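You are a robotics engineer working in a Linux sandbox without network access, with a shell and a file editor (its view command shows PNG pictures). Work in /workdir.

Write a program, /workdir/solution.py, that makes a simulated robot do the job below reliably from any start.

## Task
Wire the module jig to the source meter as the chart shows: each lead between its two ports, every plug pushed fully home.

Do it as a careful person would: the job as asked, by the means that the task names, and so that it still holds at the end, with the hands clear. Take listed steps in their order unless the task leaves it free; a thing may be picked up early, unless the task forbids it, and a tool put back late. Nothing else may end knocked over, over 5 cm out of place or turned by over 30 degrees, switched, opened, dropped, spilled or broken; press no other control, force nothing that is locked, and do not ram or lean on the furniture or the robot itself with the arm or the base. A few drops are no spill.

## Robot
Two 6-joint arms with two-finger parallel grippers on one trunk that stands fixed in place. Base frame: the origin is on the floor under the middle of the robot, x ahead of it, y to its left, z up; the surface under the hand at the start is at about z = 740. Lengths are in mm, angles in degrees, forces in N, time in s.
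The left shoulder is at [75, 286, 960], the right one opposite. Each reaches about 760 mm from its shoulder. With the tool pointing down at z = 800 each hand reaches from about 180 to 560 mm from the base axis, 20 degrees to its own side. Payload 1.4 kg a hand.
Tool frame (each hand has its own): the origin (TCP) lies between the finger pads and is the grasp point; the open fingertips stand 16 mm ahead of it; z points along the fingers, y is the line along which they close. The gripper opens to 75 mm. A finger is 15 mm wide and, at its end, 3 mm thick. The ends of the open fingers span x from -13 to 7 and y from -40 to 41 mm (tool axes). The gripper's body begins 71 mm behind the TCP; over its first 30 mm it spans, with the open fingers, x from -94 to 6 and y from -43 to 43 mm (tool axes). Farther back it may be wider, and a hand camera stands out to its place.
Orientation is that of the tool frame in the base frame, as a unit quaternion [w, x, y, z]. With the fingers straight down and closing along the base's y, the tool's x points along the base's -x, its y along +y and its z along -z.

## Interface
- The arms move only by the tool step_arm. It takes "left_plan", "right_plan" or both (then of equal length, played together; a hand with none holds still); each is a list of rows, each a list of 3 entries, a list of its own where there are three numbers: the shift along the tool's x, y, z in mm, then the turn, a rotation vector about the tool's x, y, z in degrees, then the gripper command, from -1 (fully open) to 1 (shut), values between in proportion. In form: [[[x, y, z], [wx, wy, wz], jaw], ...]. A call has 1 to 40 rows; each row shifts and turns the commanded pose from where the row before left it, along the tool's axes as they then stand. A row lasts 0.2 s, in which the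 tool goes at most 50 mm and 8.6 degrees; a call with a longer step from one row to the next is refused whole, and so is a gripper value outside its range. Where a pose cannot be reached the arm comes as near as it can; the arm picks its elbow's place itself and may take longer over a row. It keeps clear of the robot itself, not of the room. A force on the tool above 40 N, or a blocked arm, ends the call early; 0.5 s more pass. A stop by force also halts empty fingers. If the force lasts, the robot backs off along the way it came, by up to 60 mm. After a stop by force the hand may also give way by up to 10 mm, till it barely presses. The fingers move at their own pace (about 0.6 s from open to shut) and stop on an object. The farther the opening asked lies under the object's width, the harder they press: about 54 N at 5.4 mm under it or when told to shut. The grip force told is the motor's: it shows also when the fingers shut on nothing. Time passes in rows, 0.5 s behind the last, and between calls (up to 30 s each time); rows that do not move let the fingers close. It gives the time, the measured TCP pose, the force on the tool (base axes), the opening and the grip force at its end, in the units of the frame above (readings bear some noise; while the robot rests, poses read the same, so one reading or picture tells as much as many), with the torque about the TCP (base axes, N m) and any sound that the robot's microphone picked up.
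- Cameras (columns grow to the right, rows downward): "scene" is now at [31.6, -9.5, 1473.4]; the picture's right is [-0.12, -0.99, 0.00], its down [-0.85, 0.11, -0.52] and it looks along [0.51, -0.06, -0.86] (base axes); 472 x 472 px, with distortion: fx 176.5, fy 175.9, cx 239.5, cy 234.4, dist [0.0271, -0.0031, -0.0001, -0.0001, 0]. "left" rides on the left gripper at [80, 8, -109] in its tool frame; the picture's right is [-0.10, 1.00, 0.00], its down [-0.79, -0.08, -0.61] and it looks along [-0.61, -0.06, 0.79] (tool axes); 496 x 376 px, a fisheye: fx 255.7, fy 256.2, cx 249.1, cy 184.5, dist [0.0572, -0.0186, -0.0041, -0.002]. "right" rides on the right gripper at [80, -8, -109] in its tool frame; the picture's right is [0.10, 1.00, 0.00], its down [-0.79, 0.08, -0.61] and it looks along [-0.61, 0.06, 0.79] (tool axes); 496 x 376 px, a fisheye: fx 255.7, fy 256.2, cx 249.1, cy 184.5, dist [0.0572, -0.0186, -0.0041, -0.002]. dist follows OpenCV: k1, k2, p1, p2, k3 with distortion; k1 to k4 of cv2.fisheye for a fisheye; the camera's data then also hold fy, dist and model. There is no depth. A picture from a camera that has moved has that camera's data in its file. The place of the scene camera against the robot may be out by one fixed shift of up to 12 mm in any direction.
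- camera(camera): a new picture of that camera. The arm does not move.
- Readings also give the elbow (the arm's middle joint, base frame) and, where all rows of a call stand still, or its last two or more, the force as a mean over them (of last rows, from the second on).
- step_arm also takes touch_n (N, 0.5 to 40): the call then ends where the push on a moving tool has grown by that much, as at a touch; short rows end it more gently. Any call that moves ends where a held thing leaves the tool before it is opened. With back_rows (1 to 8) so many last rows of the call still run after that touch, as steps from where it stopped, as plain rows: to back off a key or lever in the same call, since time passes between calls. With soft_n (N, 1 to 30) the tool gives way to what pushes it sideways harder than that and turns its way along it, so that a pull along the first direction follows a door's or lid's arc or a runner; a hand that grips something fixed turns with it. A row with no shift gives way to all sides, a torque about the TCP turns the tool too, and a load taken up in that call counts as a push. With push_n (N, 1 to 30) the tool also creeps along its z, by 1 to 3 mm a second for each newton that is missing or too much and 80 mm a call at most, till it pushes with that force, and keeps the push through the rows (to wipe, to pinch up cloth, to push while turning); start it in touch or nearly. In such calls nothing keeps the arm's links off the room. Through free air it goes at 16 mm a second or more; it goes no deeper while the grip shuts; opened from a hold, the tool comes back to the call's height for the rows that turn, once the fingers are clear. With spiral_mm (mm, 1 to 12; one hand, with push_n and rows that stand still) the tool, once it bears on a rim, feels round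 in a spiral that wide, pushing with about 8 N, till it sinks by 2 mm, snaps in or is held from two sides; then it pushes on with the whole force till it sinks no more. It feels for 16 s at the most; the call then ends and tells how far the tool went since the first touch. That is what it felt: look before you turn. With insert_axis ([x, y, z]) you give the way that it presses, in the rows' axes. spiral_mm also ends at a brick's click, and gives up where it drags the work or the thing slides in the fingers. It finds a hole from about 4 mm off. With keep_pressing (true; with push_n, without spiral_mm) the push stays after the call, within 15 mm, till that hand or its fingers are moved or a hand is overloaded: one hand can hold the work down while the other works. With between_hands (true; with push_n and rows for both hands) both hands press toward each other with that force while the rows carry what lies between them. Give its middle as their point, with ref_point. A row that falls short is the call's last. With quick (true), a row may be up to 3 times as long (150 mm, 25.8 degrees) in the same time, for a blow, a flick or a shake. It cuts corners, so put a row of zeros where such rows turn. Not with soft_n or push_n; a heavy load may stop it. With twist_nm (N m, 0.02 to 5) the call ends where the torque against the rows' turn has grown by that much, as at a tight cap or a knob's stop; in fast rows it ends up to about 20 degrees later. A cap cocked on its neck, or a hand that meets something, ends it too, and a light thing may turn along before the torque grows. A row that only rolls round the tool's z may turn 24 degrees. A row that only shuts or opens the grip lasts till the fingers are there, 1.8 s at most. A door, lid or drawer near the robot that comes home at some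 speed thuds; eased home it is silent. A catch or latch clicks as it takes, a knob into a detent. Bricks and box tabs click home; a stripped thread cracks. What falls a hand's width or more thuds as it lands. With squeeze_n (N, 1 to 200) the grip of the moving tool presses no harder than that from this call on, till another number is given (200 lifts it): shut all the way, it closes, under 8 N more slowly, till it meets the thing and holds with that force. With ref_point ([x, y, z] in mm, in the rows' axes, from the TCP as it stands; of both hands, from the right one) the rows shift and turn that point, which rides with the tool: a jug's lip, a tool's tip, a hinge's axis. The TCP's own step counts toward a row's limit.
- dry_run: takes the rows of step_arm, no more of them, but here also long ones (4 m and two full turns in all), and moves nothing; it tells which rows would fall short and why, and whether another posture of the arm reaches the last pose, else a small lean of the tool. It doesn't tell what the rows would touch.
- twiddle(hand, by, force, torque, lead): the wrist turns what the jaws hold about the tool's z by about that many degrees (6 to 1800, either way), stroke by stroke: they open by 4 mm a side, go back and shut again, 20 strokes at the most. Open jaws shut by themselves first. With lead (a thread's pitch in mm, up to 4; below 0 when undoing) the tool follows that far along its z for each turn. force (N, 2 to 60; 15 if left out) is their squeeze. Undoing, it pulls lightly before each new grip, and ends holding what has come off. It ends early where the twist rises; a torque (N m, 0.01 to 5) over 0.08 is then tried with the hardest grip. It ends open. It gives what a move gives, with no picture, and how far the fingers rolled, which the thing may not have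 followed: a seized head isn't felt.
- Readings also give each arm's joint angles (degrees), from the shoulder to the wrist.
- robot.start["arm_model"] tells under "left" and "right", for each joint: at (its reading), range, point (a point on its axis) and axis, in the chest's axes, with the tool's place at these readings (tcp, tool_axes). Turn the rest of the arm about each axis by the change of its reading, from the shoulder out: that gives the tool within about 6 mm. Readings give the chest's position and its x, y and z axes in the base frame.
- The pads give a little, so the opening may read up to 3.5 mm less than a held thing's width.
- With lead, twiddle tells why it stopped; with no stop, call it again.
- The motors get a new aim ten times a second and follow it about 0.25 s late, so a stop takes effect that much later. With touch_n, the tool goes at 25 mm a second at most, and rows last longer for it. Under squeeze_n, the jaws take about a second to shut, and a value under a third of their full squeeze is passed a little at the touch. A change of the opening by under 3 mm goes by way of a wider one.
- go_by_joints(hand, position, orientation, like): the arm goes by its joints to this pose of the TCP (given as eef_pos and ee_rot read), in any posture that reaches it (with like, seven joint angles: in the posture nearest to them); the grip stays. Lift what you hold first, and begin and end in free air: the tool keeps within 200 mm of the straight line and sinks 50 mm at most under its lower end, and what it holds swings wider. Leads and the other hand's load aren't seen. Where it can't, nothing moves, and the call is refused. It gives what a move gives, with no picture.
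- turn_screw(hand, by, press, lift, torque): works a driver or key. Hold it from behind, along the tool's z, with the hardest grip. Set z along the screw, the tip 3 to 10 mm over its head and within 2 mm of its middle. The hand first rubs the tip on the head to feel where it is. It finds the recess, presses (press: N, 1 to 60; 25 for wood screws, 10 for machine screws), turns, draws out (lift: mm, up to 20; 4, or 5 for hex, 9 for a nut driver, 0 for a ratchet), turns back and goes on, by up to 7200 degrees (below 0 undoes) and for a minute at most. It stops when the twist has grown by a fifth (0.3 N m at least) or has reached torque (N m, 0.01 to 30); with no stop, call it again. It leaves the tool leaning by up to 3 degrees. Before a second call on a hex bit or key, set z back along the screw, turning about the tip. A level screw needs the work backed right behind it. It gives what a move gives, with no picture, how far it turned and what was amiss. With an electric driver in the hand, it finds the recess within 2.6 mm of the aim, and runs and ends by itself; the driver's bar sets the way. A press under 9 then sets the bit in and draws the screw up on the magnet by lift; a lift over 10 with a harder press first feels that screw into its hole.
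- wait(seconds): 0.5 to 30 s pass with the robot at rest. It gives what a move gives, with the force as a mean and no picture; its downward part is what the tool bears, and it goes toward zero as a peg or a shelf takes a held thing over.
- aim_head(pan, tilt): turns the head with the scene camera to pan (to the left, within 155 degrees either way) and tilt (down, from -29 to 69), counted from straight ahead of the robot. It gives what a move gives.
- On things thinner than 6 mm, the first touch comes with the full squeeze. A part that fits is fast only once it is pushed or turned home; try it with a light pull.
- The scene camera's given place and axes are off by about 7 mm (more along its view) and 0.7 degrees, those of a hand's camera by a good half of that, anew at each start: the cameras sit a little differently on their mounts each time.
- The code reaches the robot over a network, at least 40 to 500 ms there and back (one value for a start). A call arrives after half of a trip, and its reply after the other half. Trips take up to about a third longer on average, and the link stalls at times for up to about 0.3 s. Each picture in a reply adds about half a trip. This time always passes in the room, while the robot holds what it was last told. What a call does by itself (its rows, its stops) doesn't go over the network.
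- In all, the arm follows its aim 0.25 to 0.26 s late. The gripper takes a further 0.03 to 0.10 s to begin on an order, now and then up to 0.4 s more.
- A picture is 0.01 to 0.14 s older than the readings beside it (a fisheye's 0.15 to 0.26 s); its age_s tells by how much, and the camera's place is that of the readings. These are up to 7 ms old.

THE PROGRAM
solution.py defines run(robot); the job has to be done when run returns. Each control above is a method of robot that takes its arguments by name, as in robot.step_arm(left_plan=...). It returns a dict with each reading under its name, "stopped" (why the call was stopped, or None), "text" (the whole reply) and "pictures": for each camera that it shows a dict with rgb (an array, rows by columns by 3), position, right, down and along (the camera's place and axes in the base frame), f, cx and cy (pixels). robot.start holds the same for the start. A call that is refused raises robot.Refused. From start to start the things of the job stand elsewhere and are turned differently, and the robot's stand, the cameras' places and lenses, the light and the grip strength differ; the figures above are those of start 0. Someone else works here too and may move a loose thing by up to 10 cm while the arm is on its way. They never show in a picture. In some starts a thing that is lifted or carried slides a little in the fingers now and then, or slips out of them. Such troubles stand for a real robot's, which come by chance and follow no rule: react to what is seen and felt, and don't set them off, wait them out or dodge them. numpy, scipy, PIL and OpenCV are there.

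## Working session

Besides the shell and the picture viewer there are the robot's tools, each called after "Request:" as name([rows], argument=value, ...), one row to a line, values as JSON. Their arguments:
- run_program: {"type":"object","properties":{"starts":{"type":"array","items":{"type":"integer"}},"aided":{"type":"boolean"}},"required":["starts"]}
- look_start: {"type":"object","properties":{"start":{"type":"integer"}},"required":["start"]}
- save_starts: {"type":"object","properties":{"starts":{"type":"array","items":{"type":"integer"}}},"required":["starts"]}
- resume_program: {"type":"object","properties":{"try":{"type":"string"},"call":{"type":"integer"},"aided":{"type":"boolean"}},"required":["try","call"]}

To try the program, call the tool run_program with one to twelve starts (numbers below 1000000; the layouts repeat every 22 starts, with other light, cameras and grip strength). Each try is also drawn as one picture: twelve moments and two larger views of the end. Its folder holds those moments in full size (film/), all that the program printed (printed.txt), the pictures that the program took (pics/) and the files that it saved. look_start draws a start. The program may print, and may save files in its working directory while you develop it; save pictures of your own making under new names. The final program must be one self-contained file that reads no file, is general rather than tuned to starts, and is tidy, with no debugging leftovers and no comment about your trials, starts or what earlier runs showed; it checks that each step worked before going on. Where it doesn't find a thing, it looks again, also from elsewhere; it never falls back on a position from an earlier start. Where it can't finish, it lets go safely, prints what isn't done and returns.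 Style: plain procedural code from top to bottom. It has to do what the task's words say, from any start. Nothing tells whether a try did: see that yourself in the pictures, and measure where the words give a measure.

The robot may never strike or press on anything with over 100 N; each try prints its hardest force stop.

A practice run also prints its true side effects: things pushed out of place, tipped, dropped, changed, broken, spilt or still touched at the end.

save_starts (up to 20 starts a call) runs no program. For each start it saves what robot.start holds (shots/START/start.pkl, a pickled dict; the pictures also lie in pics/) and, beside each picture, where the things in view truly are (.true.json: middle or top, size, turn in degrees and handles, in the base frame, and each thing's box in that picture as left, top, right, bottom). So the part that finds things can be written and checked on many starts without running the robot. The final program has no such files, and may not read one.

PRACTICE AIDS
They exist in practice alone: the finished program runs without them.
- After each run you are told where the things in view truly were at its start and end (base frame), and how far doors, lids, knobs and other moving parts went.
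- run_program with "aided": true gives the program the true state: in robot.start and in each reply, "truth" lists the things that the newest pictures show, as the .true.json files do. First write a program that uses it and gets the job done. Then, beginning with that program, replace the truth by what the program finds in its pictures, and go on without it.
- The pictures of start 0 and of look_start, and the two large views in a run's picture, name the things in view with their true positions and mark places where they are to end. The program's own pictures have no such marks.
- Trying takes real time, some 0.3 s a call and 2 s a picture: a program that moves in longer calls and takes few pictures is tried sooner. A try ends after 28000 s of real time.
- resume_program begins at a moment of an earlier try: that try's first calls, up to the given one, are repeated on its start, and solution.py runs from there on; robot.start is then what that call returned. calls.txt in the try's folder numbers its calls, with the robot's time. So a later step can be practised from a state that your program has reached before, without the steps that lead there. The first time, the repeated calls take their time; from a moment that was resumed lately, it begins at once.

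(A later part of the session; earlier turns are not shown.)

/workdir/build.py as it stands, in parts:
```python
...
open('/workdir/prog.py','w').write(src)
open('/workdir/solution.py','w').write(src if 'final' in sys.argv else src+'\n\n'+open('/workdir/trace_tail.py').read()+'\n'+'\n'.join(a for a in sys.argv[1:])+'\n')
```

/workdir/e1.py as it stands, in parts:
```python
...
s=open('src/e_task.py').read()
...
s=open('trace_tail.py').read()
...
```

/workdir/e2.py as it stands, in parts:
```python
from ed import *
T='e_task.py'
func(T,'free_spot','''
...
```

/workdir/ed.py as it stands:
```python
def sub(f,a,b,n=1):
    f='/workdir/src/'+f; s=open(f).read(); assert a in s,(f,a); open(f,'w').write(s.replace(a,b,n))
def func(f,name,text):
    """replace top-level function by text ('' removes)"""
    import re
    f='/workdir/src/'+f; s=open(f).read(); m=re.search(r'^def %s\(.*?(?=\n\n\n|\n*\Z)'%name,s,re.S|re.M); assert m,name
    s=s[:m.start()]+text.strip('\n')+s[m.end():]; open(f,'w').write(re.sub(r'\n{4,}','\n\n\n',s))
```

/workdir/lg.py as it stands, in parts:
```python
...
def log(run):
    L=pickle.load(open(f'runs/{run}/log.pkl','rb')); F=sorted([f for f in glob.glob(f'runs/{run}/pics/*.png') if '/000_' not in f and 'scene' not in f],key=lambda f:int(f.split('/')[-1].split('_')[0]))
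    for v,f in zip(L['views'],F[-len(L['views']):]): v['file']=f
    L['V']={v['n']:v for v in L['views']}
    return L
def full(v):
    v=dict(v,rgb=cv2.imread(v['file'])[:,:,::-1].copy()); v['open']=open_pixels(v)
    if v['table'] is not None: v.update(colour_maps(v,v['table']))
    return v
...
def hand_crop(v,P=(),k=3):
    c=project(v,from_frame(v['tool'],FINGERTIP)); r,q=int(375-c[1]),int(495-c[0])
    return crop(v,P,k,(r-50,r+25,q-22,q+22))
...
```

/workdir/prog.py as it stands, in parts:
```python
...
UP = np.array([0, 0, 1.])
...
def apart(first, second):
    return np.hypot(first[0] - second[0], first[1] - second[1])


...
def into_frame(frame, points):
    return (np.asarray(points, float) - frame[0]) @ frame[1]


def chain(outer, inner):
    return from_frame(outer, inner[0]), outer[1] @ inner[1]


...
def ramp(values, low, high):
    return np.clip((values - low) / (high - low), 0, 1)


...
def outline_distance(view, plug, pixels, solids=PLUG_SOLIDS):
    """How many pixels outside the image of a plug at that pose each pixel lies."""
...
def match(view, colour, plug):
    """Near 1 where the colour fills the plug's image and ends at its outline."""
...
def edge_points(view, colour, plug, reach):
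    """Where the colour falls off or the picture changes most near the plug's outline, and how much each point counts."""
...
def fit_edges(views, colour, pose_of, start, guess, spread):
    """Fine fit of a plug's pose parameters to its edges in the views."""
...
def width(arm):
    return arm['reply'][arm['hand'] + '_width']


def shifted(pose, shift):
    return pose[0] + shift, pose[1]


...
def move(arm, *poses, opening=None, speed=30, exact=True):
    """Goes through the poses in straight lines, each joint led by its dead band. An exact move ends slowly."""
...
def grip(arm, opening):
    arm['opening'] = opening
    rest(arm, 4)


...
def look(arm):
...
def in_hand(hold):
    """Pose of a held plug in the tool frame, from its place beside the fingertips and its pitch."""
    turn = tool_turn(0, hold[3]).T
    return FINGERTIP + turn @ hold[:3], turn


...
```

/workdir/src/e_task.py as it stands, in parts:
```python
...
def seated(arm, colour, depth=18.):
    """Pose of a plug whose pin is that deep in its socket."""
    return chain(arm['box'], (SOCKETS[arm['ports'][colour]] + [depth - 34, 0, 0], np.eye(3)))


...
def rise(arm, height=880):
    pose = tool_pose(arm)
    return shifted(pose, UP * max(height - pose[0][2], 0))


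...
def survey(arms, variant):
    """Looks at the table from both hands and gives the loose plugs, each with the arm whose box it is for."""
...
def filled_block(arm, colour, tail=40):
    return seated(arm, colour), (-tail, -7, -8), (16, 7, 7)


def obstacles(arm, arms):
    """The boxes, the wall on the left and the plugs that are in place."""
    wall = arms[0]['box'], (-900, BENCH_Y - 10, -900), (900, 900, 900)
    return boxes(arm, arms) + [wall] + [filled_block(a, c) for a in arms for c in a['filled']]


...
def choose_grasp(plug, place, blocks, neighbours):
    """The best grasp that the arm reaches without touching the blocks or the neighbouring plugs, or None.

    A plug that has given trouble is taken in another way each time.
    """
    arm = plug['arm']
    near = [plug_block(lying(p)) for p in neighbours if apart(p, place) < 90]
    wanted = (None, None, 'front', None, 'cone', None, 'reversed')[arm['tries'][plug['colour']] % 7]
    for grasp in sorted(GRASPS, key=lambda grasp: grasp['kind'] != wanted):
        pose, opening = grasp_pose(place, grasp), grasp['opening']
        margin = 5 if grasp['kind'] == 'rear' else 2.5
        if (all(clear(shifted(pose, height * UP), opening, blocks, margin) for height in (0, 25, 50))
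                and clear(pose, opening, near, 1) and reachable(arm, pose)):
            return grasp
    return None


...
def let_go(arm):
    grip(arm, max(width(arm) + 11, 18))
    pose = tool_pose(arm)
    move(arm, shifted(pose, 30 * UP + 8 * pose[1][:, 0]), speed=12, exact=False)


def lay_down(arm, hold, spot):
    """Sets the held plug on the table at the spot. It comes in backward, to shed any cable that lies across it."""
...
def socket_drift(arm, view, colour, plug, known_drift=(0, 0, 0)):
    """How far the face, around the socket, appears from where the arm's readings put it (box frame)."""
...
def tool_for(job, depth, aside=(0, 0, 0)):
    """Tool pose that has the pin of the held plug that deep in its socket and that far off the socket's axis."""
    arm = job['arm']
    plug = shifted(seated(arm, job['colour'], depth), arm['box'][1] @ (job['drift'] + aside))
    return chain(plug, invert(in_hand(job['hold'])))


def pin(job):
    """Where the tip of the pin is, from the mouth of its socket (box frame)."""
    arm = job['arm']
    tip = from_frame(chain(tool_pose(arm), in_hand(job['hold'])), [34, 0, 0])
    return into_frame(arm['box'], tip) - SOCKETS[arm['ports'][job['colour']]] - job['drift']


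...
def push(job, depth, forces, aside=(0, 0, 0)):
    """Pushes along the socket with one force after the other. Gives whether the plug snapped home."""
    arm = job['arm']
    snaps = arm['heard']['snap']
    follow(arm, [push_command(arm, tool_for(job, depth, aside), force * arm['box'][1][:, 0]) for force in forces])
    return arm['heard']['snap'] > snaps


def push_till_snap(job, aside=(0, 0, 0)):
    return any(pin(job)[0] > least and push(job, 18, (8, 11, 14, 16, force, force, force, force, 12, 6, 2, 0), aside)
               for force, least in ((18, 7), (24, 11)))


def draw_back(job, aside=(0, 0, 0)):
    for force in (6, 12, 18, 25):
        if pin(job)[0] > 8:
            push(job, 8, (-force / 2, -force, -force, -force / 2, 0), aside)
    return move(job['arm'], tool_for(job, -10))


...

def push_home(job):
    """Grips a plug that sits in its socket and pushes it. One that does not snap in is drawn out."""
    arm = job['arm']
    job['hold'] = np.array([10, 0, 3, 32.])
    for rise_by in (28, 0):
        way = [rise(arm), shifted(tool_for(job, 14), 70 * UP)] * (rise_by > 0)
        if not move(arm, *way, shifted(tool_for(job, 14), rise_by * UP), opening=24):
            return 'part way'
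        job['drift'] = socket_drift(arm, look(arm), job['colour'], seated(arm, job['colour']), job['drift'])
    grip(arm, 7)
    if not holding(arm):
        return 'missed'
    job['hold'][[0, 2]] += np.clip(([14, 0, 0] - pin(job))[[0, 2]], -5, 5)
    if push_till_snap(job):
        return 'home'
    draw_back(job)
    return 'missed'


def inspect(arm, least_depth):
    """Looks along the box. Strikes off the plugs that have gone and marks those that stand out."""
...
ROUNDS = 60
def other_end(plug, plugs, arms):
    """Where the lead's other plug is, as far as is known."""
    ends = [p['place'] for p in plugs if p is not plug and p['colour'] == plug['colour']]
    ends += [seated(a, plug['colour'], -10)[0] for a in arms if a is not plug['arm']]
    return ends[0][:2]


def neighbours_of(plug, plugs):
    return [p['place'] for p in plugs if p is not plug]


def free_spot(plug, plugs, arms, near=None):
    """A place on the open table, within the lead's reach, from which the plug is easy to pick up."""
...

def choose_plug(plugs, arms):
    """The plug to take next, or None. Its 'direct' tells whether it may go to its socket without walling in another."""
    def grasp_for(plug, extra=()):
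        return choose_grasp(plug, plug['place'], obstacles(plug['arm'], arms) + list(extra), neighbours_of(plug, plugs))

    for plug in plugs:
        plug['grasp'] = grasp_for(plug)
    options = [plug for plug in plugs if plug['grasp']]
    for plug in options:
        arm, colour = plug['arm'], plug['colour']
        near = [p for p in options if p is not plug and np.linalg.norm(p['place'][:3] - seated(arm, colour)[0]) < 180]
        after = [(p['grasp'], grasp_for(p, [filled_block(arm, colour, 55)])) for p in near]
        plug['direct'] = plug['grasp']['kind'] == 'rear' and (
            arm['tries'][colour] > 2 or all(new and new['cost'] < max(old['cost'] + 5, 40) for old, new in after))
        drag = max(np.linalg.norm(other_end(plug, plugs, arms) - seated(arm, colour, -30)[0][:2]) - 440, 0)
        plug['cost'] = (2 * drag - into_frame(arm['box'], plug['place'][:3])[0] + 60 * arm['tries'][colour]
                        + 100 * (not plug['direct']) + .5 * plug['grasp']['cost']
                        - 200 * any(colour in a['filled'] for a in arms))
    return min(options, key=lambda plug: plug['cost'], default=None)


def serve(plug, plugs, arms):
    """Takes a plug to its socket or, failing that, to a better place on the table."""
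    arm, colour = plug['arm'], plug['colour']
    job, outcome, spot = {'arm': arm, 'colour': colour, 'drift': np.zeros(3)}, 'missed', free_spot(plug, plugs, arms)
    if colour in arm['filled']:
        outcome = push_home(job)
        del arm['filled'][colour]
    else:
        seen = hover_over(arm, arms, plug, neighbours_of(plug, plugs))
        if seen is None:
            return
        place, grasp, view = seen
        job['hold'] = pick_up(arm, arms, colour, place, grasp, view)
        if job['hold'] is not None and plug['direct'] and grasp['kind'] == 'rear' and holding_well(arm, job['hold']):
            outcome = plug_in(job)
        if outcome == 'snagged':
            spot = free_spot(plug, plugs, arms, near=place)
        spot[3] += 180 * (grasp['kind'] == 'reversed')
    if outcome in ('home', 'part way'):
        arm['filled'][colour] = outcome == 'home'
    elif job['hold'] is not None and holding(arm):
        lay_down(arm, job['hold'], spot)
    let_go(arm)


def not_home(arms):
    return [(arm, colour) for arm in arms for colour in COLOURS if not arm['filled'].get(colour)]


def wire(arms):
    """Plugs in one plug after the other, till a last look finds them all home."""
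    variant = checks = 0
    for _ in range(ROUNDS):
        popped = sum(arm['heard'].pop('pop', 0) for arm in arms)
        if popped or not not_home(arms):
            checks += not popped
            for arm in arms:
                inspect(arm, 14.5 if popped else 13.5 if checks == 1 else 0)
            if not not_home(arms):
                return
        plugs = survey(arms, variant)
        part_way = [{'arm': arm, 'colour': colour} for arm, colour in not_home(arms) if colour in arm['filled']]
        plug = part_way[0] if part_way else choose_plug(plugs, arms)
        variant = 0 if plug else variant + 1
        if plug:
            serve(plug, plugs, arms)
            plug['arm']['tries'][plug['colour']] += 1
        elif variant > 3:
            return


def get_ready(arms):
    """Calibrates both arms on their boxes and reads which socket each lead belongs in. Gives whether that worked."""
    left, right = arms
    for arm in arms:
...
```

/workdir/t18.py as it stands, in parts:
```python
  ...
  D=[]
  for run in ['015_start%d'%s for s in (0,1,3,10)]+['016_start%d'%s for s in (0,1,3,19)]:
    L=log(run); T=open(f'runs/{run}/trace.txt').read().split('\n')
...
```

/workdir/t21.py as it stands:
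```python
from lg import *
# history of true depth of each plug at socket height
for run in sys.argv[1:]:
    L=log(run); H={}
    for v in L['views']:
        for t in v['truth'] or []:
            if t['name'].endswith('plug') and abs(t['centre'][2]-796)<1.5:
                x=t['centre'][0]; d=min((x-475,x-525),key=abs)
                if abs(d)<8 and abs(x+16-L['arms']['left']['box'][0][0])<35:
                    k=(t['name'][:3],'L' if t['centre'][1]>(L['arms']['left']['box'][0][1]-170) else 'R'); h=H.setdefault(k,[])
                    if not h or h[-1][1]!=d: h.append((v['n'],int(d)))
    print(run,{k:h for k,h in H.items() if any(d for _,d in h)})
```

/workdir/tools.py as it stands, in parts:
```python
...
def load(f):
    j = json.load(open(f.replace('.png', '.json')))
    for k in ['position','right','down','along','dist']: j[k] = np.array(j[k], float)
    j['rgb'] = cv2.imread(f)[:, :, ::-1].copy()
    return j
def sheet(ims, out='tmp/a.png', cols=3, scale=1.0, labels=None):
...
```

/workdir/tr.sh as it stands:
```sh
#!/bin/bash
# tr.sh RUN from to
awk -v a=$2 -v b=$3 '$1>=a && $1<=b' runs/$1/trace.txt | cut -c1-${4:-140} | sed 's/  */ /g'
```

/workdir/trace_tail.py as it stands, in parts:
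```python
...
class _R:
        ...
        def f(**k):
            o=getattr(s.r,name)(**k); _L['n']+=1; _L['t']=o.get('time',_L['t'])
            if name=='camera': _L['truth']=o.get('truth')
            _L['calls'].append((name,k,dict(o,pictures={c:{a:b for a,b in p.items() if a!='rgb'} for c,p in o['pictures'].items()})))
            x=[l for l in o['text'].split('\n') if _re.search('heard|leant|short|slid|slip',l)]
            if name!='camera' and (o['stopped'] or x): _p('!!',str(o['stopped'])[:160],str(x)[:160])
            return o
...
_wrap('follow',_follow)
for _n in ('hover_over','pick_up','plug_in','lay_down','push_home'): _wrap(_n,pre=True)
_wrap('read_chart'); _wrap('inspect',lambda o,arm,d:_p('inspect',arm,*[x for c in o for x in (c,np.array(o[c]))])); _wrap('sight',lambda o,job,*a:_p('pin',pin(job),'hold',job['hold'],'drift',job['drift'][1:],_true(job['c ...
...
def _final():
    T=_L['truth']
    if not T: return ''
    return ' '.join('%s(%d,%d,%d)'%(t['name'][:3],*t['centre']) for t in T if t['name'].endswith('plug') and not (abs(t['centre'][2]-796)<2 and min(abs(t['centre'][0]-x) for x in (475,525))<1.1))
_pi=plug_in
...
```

```bash
cd /workdir; f(){ ./tr.sh $1 $2 $3 170 | grep -v " pin \| push \|pick_up [LR]"; }; f 017_start2 80 120; echo; f 017_start2 322 345
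```

```text
81 survey l-red[482,276,88] l-yel[315,278,90] r-yel[329,-237,271] l-blu[471,216,86] r-blu[475,-298,270] l-bla[373,147,89] r-bla[385,-366,271] l-gre[389,343,89] r-gre[395,
81 hover_over L {red L [481.9 275.8 747.0 87.8] {0 32 0 7 rear -9.00 26.00 0.00} False -46.38} t=163
83 hover_over -> ([481.2 276.6 747.2 87.8] {0 32 0 7 rear -9.00 26.00 0.00} #83)
85 fit 1 [481.3 276.4 747.2 88.1] 0.95 err [-4.7 5.5 0.2] tilt 90 tipz 761.08
85 fit 2 [481.3 277.0 746.8 88.1] 0.95 err [-4.2 5.5 -0.2] tilt 90 tipz 761.08
85 fit 1 [481.4 277.0 746.8 88.2] 0.95 err [-4.1 5.5 -0.2] tilt 90 tipz 761.08
87 fit 1 [481.4 276.1 746.8 88.3] 0.90 err [-5.1 5.4 -0.2] tilt 90 tipz 739.85
88 grip 15.20 15.20 0.00
89 grip 7 13.60 36.30
91 hold [10.3 -0.4 3.7 30.9] 0.75 [483.0 282.0 771.0 90.0 90.0]
91 pick_up -> [10.3 -0.4 3.7 30.9]
91 lay_down L [10.3 -0.4 3.7 30.9] [425.5 280.4 747.0 80.0] t=183
92 lay_down -> None
93 grip 24.60 24.80 0.00
100 survey l-red[425,280,81] l-yel[315,279,89] r-yel[329,-237,271] l-blu[467,217,89] r-blu[475,-297,270] l-bla[373,147,88] r-bla[385,-366,270] l-gre[389,344,89] r-gre[395
100 hover_over L {red L [424.6 279.9 747.0 81.3] {0 32 0 7 rear -9.00 26.00 0.00} False 70.89} t=204
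102 hover_over -> ([424.0 279.6 747.2 80.8] {0 32 0 7 rear -9.00 26.00 0.00} #102)
104 fit 1 [424.0 279.1 747.2 80.7] 0.96 err [-5.7 4.2 0.2] tilt 90 tipz 757.87
104 fit 2 [424.2 280.0 746.7 80.8] 0.96 err [-4.7 4.1 -0.3] tilt 90 tipz 757.87
104 fit 1 [424.1 279.8 746.7 80.8] 0.96 err [-5.0 4.1 -0.3] tilt 90 tipz 757.87
106 fit 1 [424.0 279.5 746.7 81.1] 0.91 err [-5.2 4.2 -0.3] tilt 90 tipz 739.79
107 grip 15.20 15.20 0.60
108 grip 7 13.60 49.00
110 hold [11.2 -0.3 3.8 30.6] 0.64 [428.0 285.0 772.0 80.8 91.0]
110 pick_up -> [11.2 -0.3 3.8 30.6]
110 lay_down L [11.2 -0.3 3.8 30.6] [425.5 280.4 747.0 80.0] t=224
111 lay_down -> None
112 grip 24.60 24.80 0.00
119 survey l-red[426,280,81] l-yel[315,279,90] r-yel[329,-237,271] l-blu[467,216,89] r-blu[475,-297,270] l-bla[373,147,89] r-bla[386,-366,271] l-gre[389,344,89] r-gre[395
119 hover_over R {blue R [474.9 -297.4 747.0 270.3] {10 32 0 7 rear -9.00 28.50 10.00} True 80.22} t=245

323 survey l-red[426,280,81] l-yel[315,279,90] r-yel[329,-238,271]
323 hover_over L {red L [425.8 280.2 747.0 80.5] {0 32 0 7 front 9 21.00 100.00} False 179.69} t=633
325 hover_over -> ([425.1 278.9 747.3 80.6] {0 32 0 7 front 9 21.00 100.00} #325)
327 fit 1 [425.1 279.2 747.2 80.5] 0.96 err [-5.7 5.0 0.2] tilt 90 tipz 758.36
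327 fit 2 [425.1 279.1 747.2 80.5] 0.96 err [-5.8 5.0 0.2] tilt 90 tipz 758.36
327 fit 1 [425.1 279.2 747.2 80.5] 0.96 err [-5.7 5.0 0.2] tilt 90 tipz 758.36
329 fit 1 [424.5 278.4 747.2 81.5] 0.95 err [-6.4 4.6 0.2] tilt 90 tipz 739.64
330 grip 15.20 15.60 0.60
331 grip 7 13.60 34.50
332 pick_up -> [-10.6 0.0 4.2 31.8]
332 lay_down L [-10.6 0.0 4.2 31.8] [415.5 270.4 747.0 80.0] t=651
333 lay_down -> None
334 grip 24.60 24.80 0.10
341 survey l-red[415,273,79] l-yel[315,279,90] r-yel[330,-237,271]
341 hover_over L {red L [415.4 272.5 747.0 79.4] {0 32 0 7 rear -9.00 26.00 0.00} True 100.02} t=670
343 hover_over -> ([414.7 272.5 747.2 78.8] {0 32 0 7 rear -9.00 26.00 0.00} #343)
345 fit 1 [414.8 272.4 747.2 79.0] 0.96 err [-4.6 4.4 -0.8] tilt 90 tipz 756.92
345 fit 2 [414.8 272.6 747.1 79.0] 0.96 err [-4.3 4.5 -0.9] tilt 90 tipz 756.92
345 fit 1 [414.9 272.5 747.1 79.0] 0.96 err [-4.4 4.4 -0.9] tilt 90 tipz 756.92
```

```bash
cd /workdir && grep "hover_over\|lay_down\|pick_up ->" runs/017_start12/trace.txt | awk '($1>125&&$1<140)||($1>170&&$1<186)||($1>245&&$1<270)' | sed 's/  */ /g' | cut -c1-150; python lg.py 017_start2 f 79 88 98 107 117 321
```

```text
126 hover_over R {blue R [444.0 -182.4 747.0 267.6] {10 32 0 7 rear -9.00 28.50 10.00} False 1.28} t=250
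128 hover_over -> ([440.2 -184.3 747.1 267.0] {10 32 0 7 rear -9.00 28.50 10.00} #128)
136 pick_up -> [10.0 0.2 3.1 31.4]
136 lay_down R [10.0 0.2 3.1 31.4] [420.5 -216.8 747.0 -80.0] t=271
137 lay_down -> None
172 hover_over R {blue R [425.6 -216.1 747.0 279.7] {0 32 0 7 rear -9.00 26.00 0.00} False 74.88} t=344
174 hover_over -> ([422.7 -217.7 747.0 279.1] {0 32 0 7 rear -9.00 26.00 0.00} #174)
182 pick_up -> [10.9 0.3 2.8 32.0]
182 lay_down R [10.9 0.3 2.8 32.0] [420.5 -216.8 747.0 -80.0] t=364
183 lay_down -> None
247 hover_over R {blue R [427.0 -218.9 747.0 276.6] {0 32 0 7 front 9 21.00 100.00} False 183.48} t=491
249 hover_over -> ([424.0 -218.8 747.1 276.4] {0 32 0 7 front 9 21.00 100.00} #249)
256 pick_up -> [-9.3 0.0 2.8 32.1]
256 lay_down R [-9.3 0.0 2.8 32.1] [420.5 -216.8 747.0 -80.0] t=511
257 lay_down -> None
265 hover_over R {blue R [426.0 -219.0 747.0 285.1] {0 32 0 7 rear -9.00 26.00 0.00} True 94.52} t=530
267 hover_over -> ([422.9 -218.8 747.0 284.2] {0 32 0 7 rear -9.00 26.00 0.00} #267)
```

View /workdir/tmp/a.png

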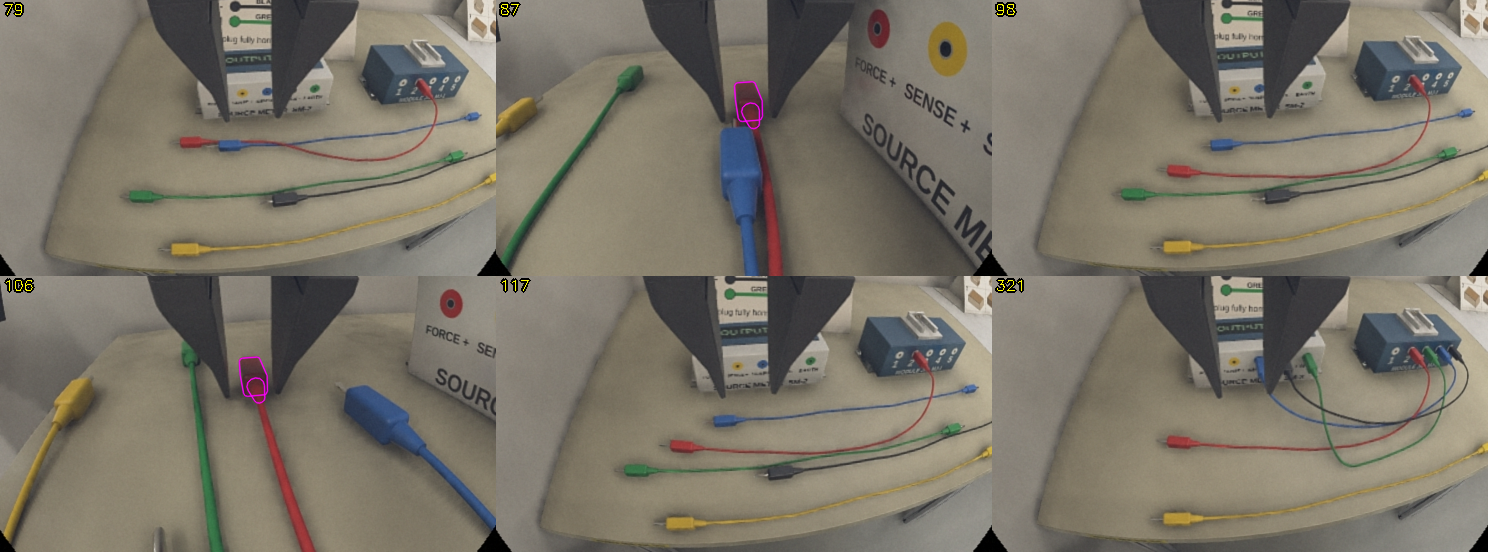

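```bash
cd /workdir && f(){ ./tr.sh $1 $2 $3 150 | grep -v "pick_up [LR]\| probe "; }; f 017_start0 221 255 | grep -v " fit "; echo; f 017_start6 341 356; echo; f 017_start6 233 262; python lg.py 017_start0 f 219 223 237 241 325 343
```

```text
221 survey l-red[417,18,133] l-yel[342,269,89] r-yel[330,-232,279] l-bla[305,171,84] r-bla[351,-326,257]
221 hover_over L {red L [416.7 18.2 747.0 132.8] {180 32 0 7 reversed -2 22.00 120.00} False 61.62} t=443
223 hover_over -> ([413.6 15.8 747.0 139.4] {180 32 0 7 reversed -2 22.00 120.00} #223)
228 grip 15.20 15.00 0.50
229 grip 7 13.60 51.60
230 pick_up -> [0.3 0.0 1.5 32.1]
230 lay_down L [0.3 0.0 1.5 32.1] [402.1 228.4 746.9 260.0] t=464
231 lay_down -> None
232 grip 24.60 24.40 0.00
239 survey l-red[404,107,112] l-yel[342,268,89] r-yel[330,-232,279] l-bla[305,171,84] r-bla[351,-326,257]
239 hover_over L {red L [403.9 106.6 747.0 111.6] {-30 12 0 7 rear 2 33.50 56.00} True 4.02} t=487
241 hover_over -> ([400.5 105.2 747.0 471.6] {-30 12 0 7 rear 2 33.50 56.00} #241)
246 grip 15.20 15.20 0.90
249 grip 7 13.60 51.80
251 hold [-8.9 -0.6 2.9 29.5] 0.70 [416.0 100.0 778.0 84.3 79.0]
251 pick_up -> [-8.9 -0.6 2.9 29.5]
251 lay_down L [-8.9 -0.6 2.9 29.5] [402.1 228.4 746.9 80.0] t=511
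252 lay_down -> None
253 grip 24.60 24.60 0.10

341 survey l-red[441,134,111] l-yel[275,177,89] r-yel[264,-338,268]
341 hover_over L {red L [441.0 134.0 747.0 111.1] {-20 12 -10 7 rear 2 31.00 64.33} True -126.82} t=721
343 hover_over -> ([441.9 131.8 747.1 111.4] {-20 12 -10 7 rear 2 31.00 64.33} #343)
345 fit 1 [442.4 131.9 747.2 111.8] 0.77 err [-3.8 9.7 0.2] tilt 90 tipz 765.95
345 fit 2 [441.8 130.4 749.2 111.7] 0.76 err [-4.9 10.8 2.2] tilt 90 tipz 765.95
345 fit 1 [442.0 130.3 749.1 111.6] 0.77 err [-5.1 10.6 2.1] tilt 90 tipz 765.95
347 fit 1 [442.3 130.2 749.1 111.9] 0.83 err [-5.3 10.5 2.1] tilt 90 tipz 744.49
348 grip 15.20 15.70 0.50
349 fit 1 [443.4 130.4 749.1 91.1] 0.73 err [-7.4 5.7 1.1] tilt 90 tipz 745.09
351 grip 7 13.60 44.90
353 hold [1.8 -0.6 1.1 4.8] 0.47 [448.0 132.0 779.0 93.7 95.0]
353 pick_up -> [1.8 -0.6 1.1 4.8]
353 lay_down L [1.8 -0.6 1.1 4.8] [361.5 227.8 746.8 80.0] t=747
354 lay_down -> None
355 grip 24.60 24.50 0.00

234 hold [11.5 0.1 3.8 31.4] 0.85 [442.0 -209.0 773.0 -59.3 90.0]
234 pick_up -> [11.5 0.1 3.8 31.4]
234 plug_in {R blue [0.0 0.0 0.0] [11.5 0.1 3.8 31.4]} t=503
236 hold [11.6 0.1 3.8 31.4] 0.62 [427.0 -278.0 793.0 0.0 78.0]
236 pin [-28.9 -0.9 -2.0] hold [11.6 0.1 3.8 31.4] drift [0.5 -0.5] [427.0 -278.0 793.0 0.0 78.0]
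238 pin [-5.1 -0.1 1.4] hold [11.5 0.1 3.8 31.4] drift [0.5 -0.5] [450.0 -278.0 796.0 -1.9 79.0]
240 pin [2.2 0.4 0.8] hold [11.6 0.2 3.8 31.3] drift [1.0 -0.5] [457.0 -277.0 795.0 0.0 79.0]
241 push 3 [3.3 -0.2 -0.7] [-6.8 -1.2 0.4]
242 push 8 [4.8 -0.4 -2.1] [-13.3 -0.6 2.0]
245 pin [-5.2 1.1 -0.5] hold [11.5 0.1 3.7 31.3] drift [0.0 -0.5] [450.0 -277.0 794.0 -1.9 79.0]
247 pin [1.9 -0.1 -1.2] hold [11.4 0.2 3.7 31.3] drift [0.5 -0.5] [457.0 -278.0 793.0 0.0 79.0]
248 push 3 [3.0 -0.3 -1.7] [-8.0 -0.7 1.7]
249 push 8 [4.7 -0.6 -2.6] [-13.0 -0.5 1.5]
252 pin [-4.4 -0.5 4.1] hold [11.4 0.2 3.7 31.4] drift [0.0 -0.5] [451.0 -278.0 799.0 0.0 79.0]
254 pin [2.0 -0.2 3.3] hold [11.4 0.2 3.7 31.5] drift [0.5 -0.5] [457.0 -278.0 798.0 0.0 79.0]
255 push 3 [3.1 -0.6 3.1] [-7.0 -0.9 1.6]
256 push 8 [4.7 -0.8 3.1] [-13.2 -1.4 3.6]
259 pin [-3.9 -0.3 3.1] hold [11.4 0.2 3.7 31.6] drift [0.5 -0.5] [452.0 -278.0 797.0 0.0 80.0]
261 pin [1.7 -1.6 1.3] hold [11.4 0.2 3.7 31.7] drift [0.5 -1.0] [457.0 -279.0 796.0 0.0 79.0]
262 push 3 [2.9 -2.1 0.2] [-8.0 -0.4 2.0]
```

View /workdir/tmp/a.png

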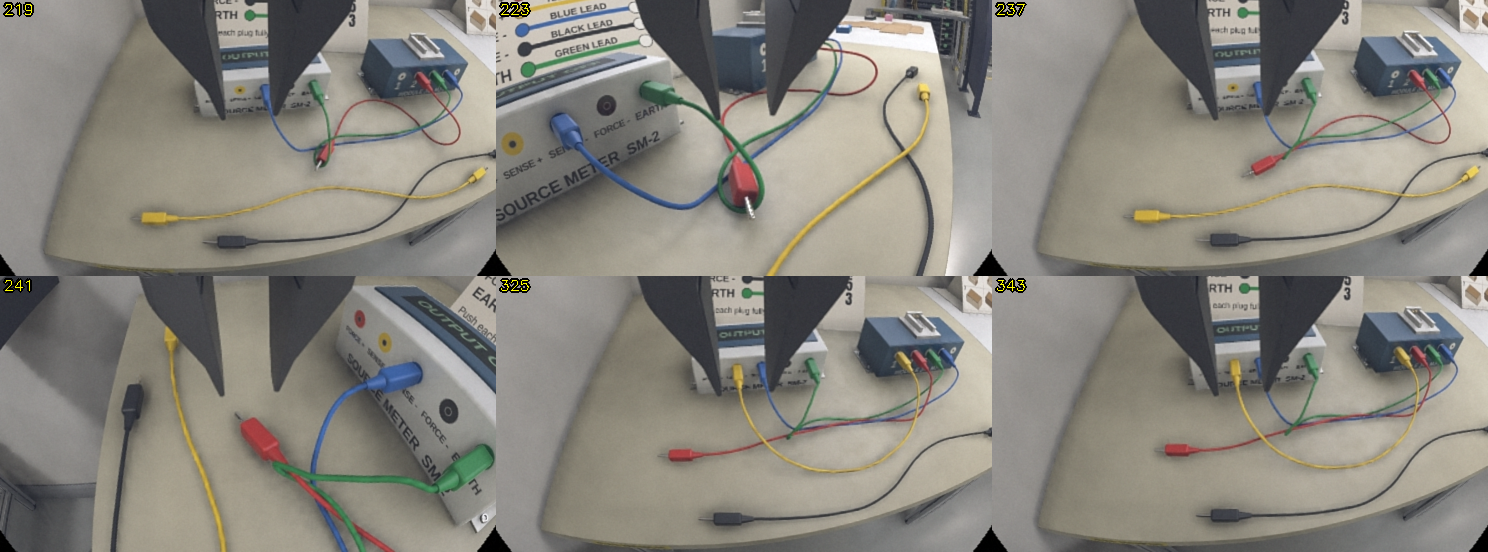

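```bash
cd /workdir && cat > hc.py <<'E'
from lg import *
ims=[];labs=[]; L=log(sys.argv[1])
for n in sys.argv[2:]:
    n=min(L['V'],key=lambda m:abs(m-int(n))); v=full(L['V'][n]); P=[e[2] for e in L['ev'] if e[0]==n][-1:]
    ims.append(hand_crop(v,P,3)); labs.append(n)
sheet(ims,cols=10,labels=labs)
E
python hc.py 017_start6 234 236 238 240 252 254; grep -A1 -n "^ *235\b" runs/017_start6/calls.txt | cut -c1-200; python - <<'E'
import pickle
L=pickle.load(open('/workdir/runs/017_start6/log.pkl','rb'))
print(L['calls'][234][2]['text'][:700])
E
```

```text
235:235 511.0 s step_arm
236-236 511.3 s camera
time: 511.0
left_eef_pos: [285.1, 145.3, 974.7]
left_ee_rot: [0.107, 0.031, 0.994, 0.001]
left_force: [1.5, -0.8, 1.0]
left_moment: [0.01, 0.05, 0.01]
left_width: 25.5
left_finger_force: 0.0
left_joint angles: [34.0, -1.2, 0.0, 105.9, 64.8, 96.6, 29.8]
left_elbow: [72.0, 292.2, 1223.9]
right_eef_pos: [408.5, -278.3, 808.5]
right_ee_rot: [0.278, 0.016, 0.96, 0.002]
right_force: [-1.0, 0.1, 2.8]
right_moment: [-0.01, 0.05, -0.02]
right_width: 13.6
right_finger_force: 36.5
right_joint angles: [4.1, 13.7, 0.0, 136.0, -2.0, 92.5, 5.3]
right_elbow: [142.1, -293.9, 1216.1]
right joints allow a turn about the tool's z of: [120.0, -130.0]
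chest position: [-0.1, -0.1, 960.0]
chest axes: [[1.0, 0.0, 0.
```

View /workdir/tmp/a.png

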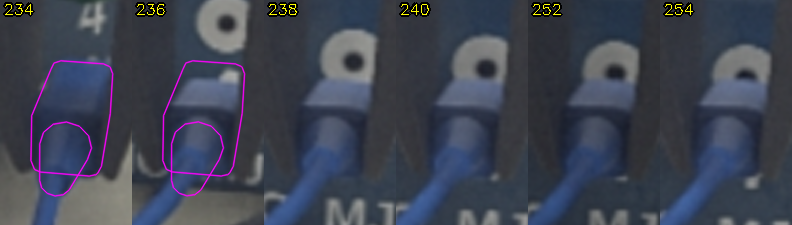

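```bash
cd /workdir && rm tmp/hand2.pkl; sed -i "s/+\['016_start%d'%s for s in (0,1,3,19)\]/+['016_start%d'%s for s in (0,1,3,19)]+['017_start%d'%s for s in (0,2,6,12)]/; s/m=re.match(r'(\\\\d+) +plug_in \[LR\] (\\\\w+) \\\\\[(.\*)\\\\\]',l)/m=re.match(r'(\\\\d+) +plug_in {?[LR] (\\\\w+) .*\\\\[(.*)\\\\]',l)/" t18.py; grep -n "m=re\|017" t18.py; cat > t22.py <<'E'
from t18 import *
def support(view,colour,plug):
    points,weights=edge_points(view,colour,plug,2)
    return (weights*ramp(abs(outline_distance(view,plug,points)),1.5,.5)).sum()/(len(points)+1)
E=[]
for run,c,h0,seq in D:
    for v,h,tilt in seq[:2]:
        v=full(v); po=lambda x:chain(v['tool'],in_hand(x))
        near=fit_edges([v],c,po,h0,h0,(.5,.2,.2,.5))
        C=[fit_edges([v],c,po,near+[0,0,0,d],near+[0,0,0,d],(3,.3,1.2,5)) for d in (-18,-9,9,18)]
        s0=support(v,c,po(near)); m0=match(v,c,po(near))
        S=[(support(v,c,po(f))-s0,match(v,c,po(f))-m0,f[3]-h[3]) for f in C if abs(f[3]-near[3])>3]
        if not S: continue
        b=max(S,key=lambda s:s[0]+.5*s[1])
        if b[0]+.5*b[1]>.005 or abs(near[3]-h[3])>4: print(run,v['n'],c,'near err %.1f s0 %.2f'%(near[3]-h[3],s0),'best %.2f %.2f err %.1f'%b)
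E
python t22.py
```

```text
5:  for run in ['015_start%d'%s for s in (0,1,3,10)]+['016_start%d'%s for s in (0,1,3,19)]+['017_start%d'%s for s in (0,2,6,12)]:
8:        m=re.match(r'(\d+) +plug_in {?[LR] (\w+) .*\[(.*)\]',l)
015_start0 116 green near err 2.2 s0 0.56 best 0.25 0.06 err -1.8
015_start0 118 green near err 1.9 s0 0.25 best 0.21 0.11 err -5.5
015_start0 150 blue near err -0.4 s0 0.31 best 0.09 -0.07 err -24.2
015_start0 245 red near err -0.2 s0 0.38 best 0.27 0.04 err -3.8
015_start0 389 red near err 5.9 s0 0.42 best 0.18 0.09 err -0.5
015_start0 391 red near err 6.3 s0 0.36 best 0.11 0.00 err 0.8
015_start0 581 yellow near err -0.2 s0 0.46 best 0.21 0.02 err -3.3
015_start0 752 black near err 1.0 s0 0.31 best 0.20 0.01 err -3.9
015_start0 774 black near err 3.3 s0 0.11 best 0.29 -0.07 err -13.0
015_start0 776 black near err 3.4 s0 0.07 best 0.39 -0.06 err 22.3
015_start1 141 blue near err 0.4 s0 0.38 best 0.06 0.05 err -11.0
015_start1 234 green near err 0.3 s0 0.31 best 0.09 0.09 err -11.0
015_start1 261 green near err 0.1 s0 0.19 best 0.10 -0.07 err -10.5
015_start1 263 green near err 1.5 s0 0.27 best 0.37 0.07 err -1.9
015_start1 350 black near err 0.1 s0 0.34 best 0.21 0.02 err -4.2
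015_start1 372 black near err 0.8 s0 0.54 best 0.27 0.00 err -2.6
015_start1 374 black near err 1.3 s0 0.44 best 0.06 -0.01 err -2.1
015_start1 426 green near err -1.2 s0 0.36 best 0.23 0.05 err -5.1
015_start1 622 yellow near err -0.6 s0 0.21 best 0.10 0.11 err -8.5
015_start1 651 yellow near err 0.9 s0 0.42 best 0.22 0.05 err -3.3
015_start1 653 yellow near err 1.1 s0 0.28 best 0.26 0.03 err -4.1
015_start1 753 green near err 0.9 s0 0.32 best 0.27 0.04 err -2.7
015_start3 140 black near err 0.4 s0 0.20 best 0.21 0.04 err -7.0
015_start3 313 yellow near err 0.8 s0 0.46 best 0.06 0.05 err -4.8
015_start3 347 blue near err 0.3 s0 0.49 best 0.06 -0.00 err 6.1
015_start3 394 green near err -0.3 s0 0.22 best 0.34 0.06 err -3.6
015_start10 363 black near err 1.1 s0 0.41 best 0.40 0.06 err -2.9
015_start10 365 black near err 2.0 s0 0.44 best 0.24 0.03 err -1.7
015_start10 573 yellow near err -0.7 s0 0.39 best 0.01 0.08 err -8.5
015_start10 633 blue near err -14.9 s0 0.25 best 0.24 0.00 err -1.5
015_start10 635 blue near err -14.7 s0 0.26 best 0.37 0.09 err -1.4
016_start0 61 green near err 0.1 s0 0.35 best 0.09 0.07 err -8.2
016_start0 90 green near err -1.1 s0 0.36 best 0.18 0.02 err -4.3
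016_start0 206 yellow near err 0.5 s0 0.26 best 0.14 0.11 err -10.9
016_start0 333 black near err -0.4 s0 0.09 best 0.38 0.01 err -7.6
016_start1 63 blue near err 0.5 s0 0.43 best 0.08 0.05 err -9.2
016_start1 92 blue near err -0.7 s0 0.39 best 0.09 0.01 err 22.0
016_start1 197 black near err -0.5 s0 0.19 best 0.11 0.04 err -5.4
016_start1 224 red near err 5.9 s0 0.36 best 0.38 0.17 err -1.9
016_start1 226 red near err 6.7 s0 0.35 best 0.21 0.06 err -0.9
016_start1 364 green near err 0.3 s0 0.43 best 0.15 0.06 err -2.7
016_start3 117 black near err -0.4 s0 0.38 best 0.06 0.00 err -3.7
016_start3 285 green near err -0.8 s0 0.20 best 0.39 0.04 err -5.9
016_start3 377 green near err 0.2 s0 0.20 best 0.21 0.05 err -4.3
016_start3 625 green near err 0.1 s0 0.26 best 0.33 0.04 err -4.8
016_start3 717 green near err 0.1 s0 0.15 best 0.40 0.06 err -3.5
016_start3 813 green near err -0.5 s0 0.26 best 0.31 -0.03 err 24.4
016_start19 65 green near err 5.1 s0 0.37 best 0.32 0.23 err -1.2
016_start19 67 green near err 5.1 s0 0.20 best 0.43 -0.06 err 25.2
016_start19 126 black near err 0.1 s0 0.14 best 0.31 0.12 err -6.3
016_start19 248 yellow near err -0.9 s0 0.11 best 0.30 -0.06 err 20.9
016_start19 250 yellow near err -1.1 s0 0.09 best 0.34 0.07 err 19.1
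016_start19 306 yellow near err -0.4 s0 0.38 best 0.03 0.09 err -10.6
016_start19 341 red near err 12.5 s0 0.43 best 0.33 -0.12 err -6.7
016_start19 343 red near err 13.3 s0 0.40 best 0.17 -0.33 err -6.4
016_start19 484 blue near err -7.7 s0 0.09 best 0.31 0.01 err 0.8
016_start19 486 blue near err -7.4 s0 0.09 best 0.32 0.17 err 1.2
016_start19 576 green near err 11.3 s0 0.26 best 0.32 0.13 err -2.3
016_start19 578 green near err 9.3 s0 0.24 best 0.24 0.11 err -2.4
016_start19 670 blue near err -2.8 s0 0.49 best 0.09 0.05 err 18.0
016_start19 705 green near err -4.7 s0 0.20 best 0.24 0.06 err 17.7
016_start19 707 green near err -4.1 s0 0.11 best 0.17 -0.00 err 15.4
017_start0 95 green near err -2.8 s0 0.56 best 0.02 0.00 err -6.2
017_start0 166 blue near err -0.8 s0 0.34 best 0.24 0.13 err -4.4
017_start0 419 black near err 0.5 s0 0.18 best 0.30 0.06 err -5.1
017_start2 216 green near err -0.2 s0 0.49 best 0.21 0.12 err -4.4
017_start2 218 green near err 0.1 s0 0.46 best 0.05 0.13 err -7.6
017_start2 264 black near err 2.9 s0 0.04 best 0.37 0.04 err -3.5
017_start2 353 red near err 2.5 s0 0.35 best 0.35 0.03 err -0.7
017_start6 130 black near err -0.5 s0 0.25 best 0.28 -0.15 err 22.1
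017_start6 162 black near err 7.7 s0 0.46 best 0.14 -0.00 err 0.5
017_start6 236 blue near err -10.9 s0 0.10 best 0.44 0.03 err 11.0
017_start6 292 blue near err 0.7 s0 0.36 best -0.00 0.11 err -6.5
017_start6 401 yellow near err 3.3 s0 0.33 best 0.31 0.07 err -0.7
017_start12 203 green near err 0.1 s0 0.33 best 0.02 0.08 err -11.3
017_start12 277 blue near err -0.2 s0 0.21 best 0.24 0.05 err -4.8
017_start12 306 black near err 0.4 s0 0.36 best -0.01 0.10 err 4.1
017_start12 333 black near err -0.1 s0 0.49 best 0.07 0.03 err -4.4
```

```bash
cd /workdir && cat > e3.py <<'E'
from ed import *
T='e_task.py'
func(T,'choose_plug','''
def choose_plug(plugs, arms):
    """The plug to take next, or None. Its 'direct' tells whether it goes to its socket or is only laid elsewhere.

    Leads are finished one by one, those nearest to the boxes first. A plug waits while it would wall in another.
    """
    def grasp_for(plug, extra=()):
        return choose_grasp(plug, plug['place'], obstacles(plug['arm'], arms) + list(extra), neighbours_of(plug, plugs))

    def walls_in(plug, other):
        distance = apart(other['place'], seated(plug['arm'], plug['colour'])[0])
        if other is plug or distance > 180 or not other['grasp']:
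            return other is not plug and distance < 100
        grasp = grasp_for(other, [filled_block(plug['arm'], plug['colour'], 55)])
        return not grasp or grasp['cost'] > max(other['grasp']['cost'] + 5, 40)

    for plug in plugs:
        plug['grasp'] = grasp_for(plug)
    for plug in plugs:
        plug['waits'] = not plug['grasp'] or any(walls_in(plug, other) for other in plugs)
    options = [plug for plug in plugs if plug['grasp']]
    for plug in options:
        arm, colour = plug['arm'], plug['colour']
        rear, from_face = plug['grasp']['kind'] == 'rear', -into_frame(arm['box'], plug['place'][:3])[0]
        drag = max(apart(other_end(plug, plugs, arms), seated(arm, colour, -30)[0]) - 440, 0)
        plug['direct'] = rear and not (plug['waits'] and from_face < 95 and arm['tries'][colour] < 1)
        plug['cost'] = (from_face + 2 * drag + .5 * plug['grasp']['cost'] + 80 * arm['tries'][colour]
                        + 300 * (rear and plug['waits']) + 100 * any(p['waits'] for p in plugs if p['colour'] == colour)
                        - 200 * any(colour in a['filled'] for a in arms))
    return min(options, key=lambda plug: plug['cost'], default=None)
''')
sub(T,"[arm['tries'][plug['colour']] % 7]","[int(arm['tries'][plug['colour']]) % 7]")
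sub(T,"(None, None, 'front', None, 'cone', None, 'reversed')[int(arm['tries'][plug['colour']]) % 7]","{3: 'front', 5: 'cone', 7: 'reversed'}.get(arm['tries'][plug['colour']] % 8)")
func(T,'push_home','''
def new_job(arm, colour):
    return {'arm': arm, 'colour': colour, 'drift': np.zeros(3), 'hold': np.array([10, 0, 3, 32.])}


def grip_in_socket(job, depth):
    """Grips a plug that sits about that deep in its socket. Gives whether it is held."""
    arm = job['arm']
    if not move(arm, rise(arm, 850), shifted(tool_for(job, depth), 50 * UP), shifted(tool_for(job, depth), 20 * UP), opening=24):
        return False
    job['drift'] = socket_drift(arm, look(arm), job['colour'], seated(arm, job['colour']))
    if not move(arm, shifted(tool_for(job, depth), 12 * UP), tool_for(job, depth), speed=6):
        return False
    grip(arm, 7)
    job['hold'][[0, 2]] += np.clip(([depth, 0, 0] - pin(job))[[0, 2]], -6, 6)
    return width(arm) > 12


def push_home(job):
    """Pushes on a plug that is part way in. One that does not snap home is drawn out."""
    if not grip_in_socket(job, 14):
        return 'unknown'
    if push_till_snap(job):
        return 'home'
    draw_back(job)
    return 'missed'


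def press_all(arm):
    """Presses each plug once more, since a tug on a lead can draw it out a little without a sound."""
    for colour in sorted(arm['filled'], key=arm['ports'].get):
        job = new_job(arm, colour)
        for _ in range(2):
            held = grip_in_socket(job, 17)
            if held:
                push(job, 18, (4, 8, 12, 16, 20, 20, 20, 20, 12, 6, 2, 0))
            let_go(arm)
            if held:
                break
''')
sub(T,"""    job, outcome, spot = {'arm': arm, 'colour': colour, 'drift': np.zeros(3)}, 'missed', free_spot(plug, plugs, arms)
""","""    job, outcome, spot = new_job(arm, colour), 'missed', free_spot(plug, plugs, arms)
""")
sub(T,"if outcome in ('home', 'part way'):","if outcome in ('home', 'part way', 'unknown'):")
sub(T,"""        lay_down(arm, job['hold'], spot)
    let_go(arm)
""","""        lay_down(arm, job['hold'], spot)
    let_go(arm)
    if outcome == 'unknown':
        inspect(arm, 0)
""")
func(T,'wire','''
def wire(arms):
    """Plugs in one plug after the other, till a last look finds them all home."""
    variant, least_depth = 0, 13.5
    for _ in range(ROUNDS):
        if sum(arm['heard'].pop('pop', 0) for arm in arms):
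            for arm in arms:
                inspect(arm, 13.5)
        if not not_home(arms):
            for arm in arms:
                press_all(arm)
                inspect(arm, least_depth)
            if not not_home(arms):
                return
            least_depth -= 3
        plugs = survey(arms, variant)
        part_way = [{'arm': arm, 'colour': colour} for arm, colour in not_home(arms) if colour in arm['filled']]
        plug = part_way[0] if part_way else choose_plug(plugs, arms)
        variant = 0 if plug else variant + 1
        if plug:
            serve(plug, plugs, arms)
            plug['arm']['tries'][plug['colour']] += 1
        elif variant > 3:
            return
''')
s=open('trace_tail.py').read()
s=s.replace("for x in (475,525))<1.1","for x in (475,525))<.6").replace("'lay_down','push_home')","'lay_down','push_home','press_all')")
open('trace_tail.py','w').write(s)
E
python e3.py && python build.py "ROUNDS=22" && python -c "import solution"
```

```text
(no output)
```

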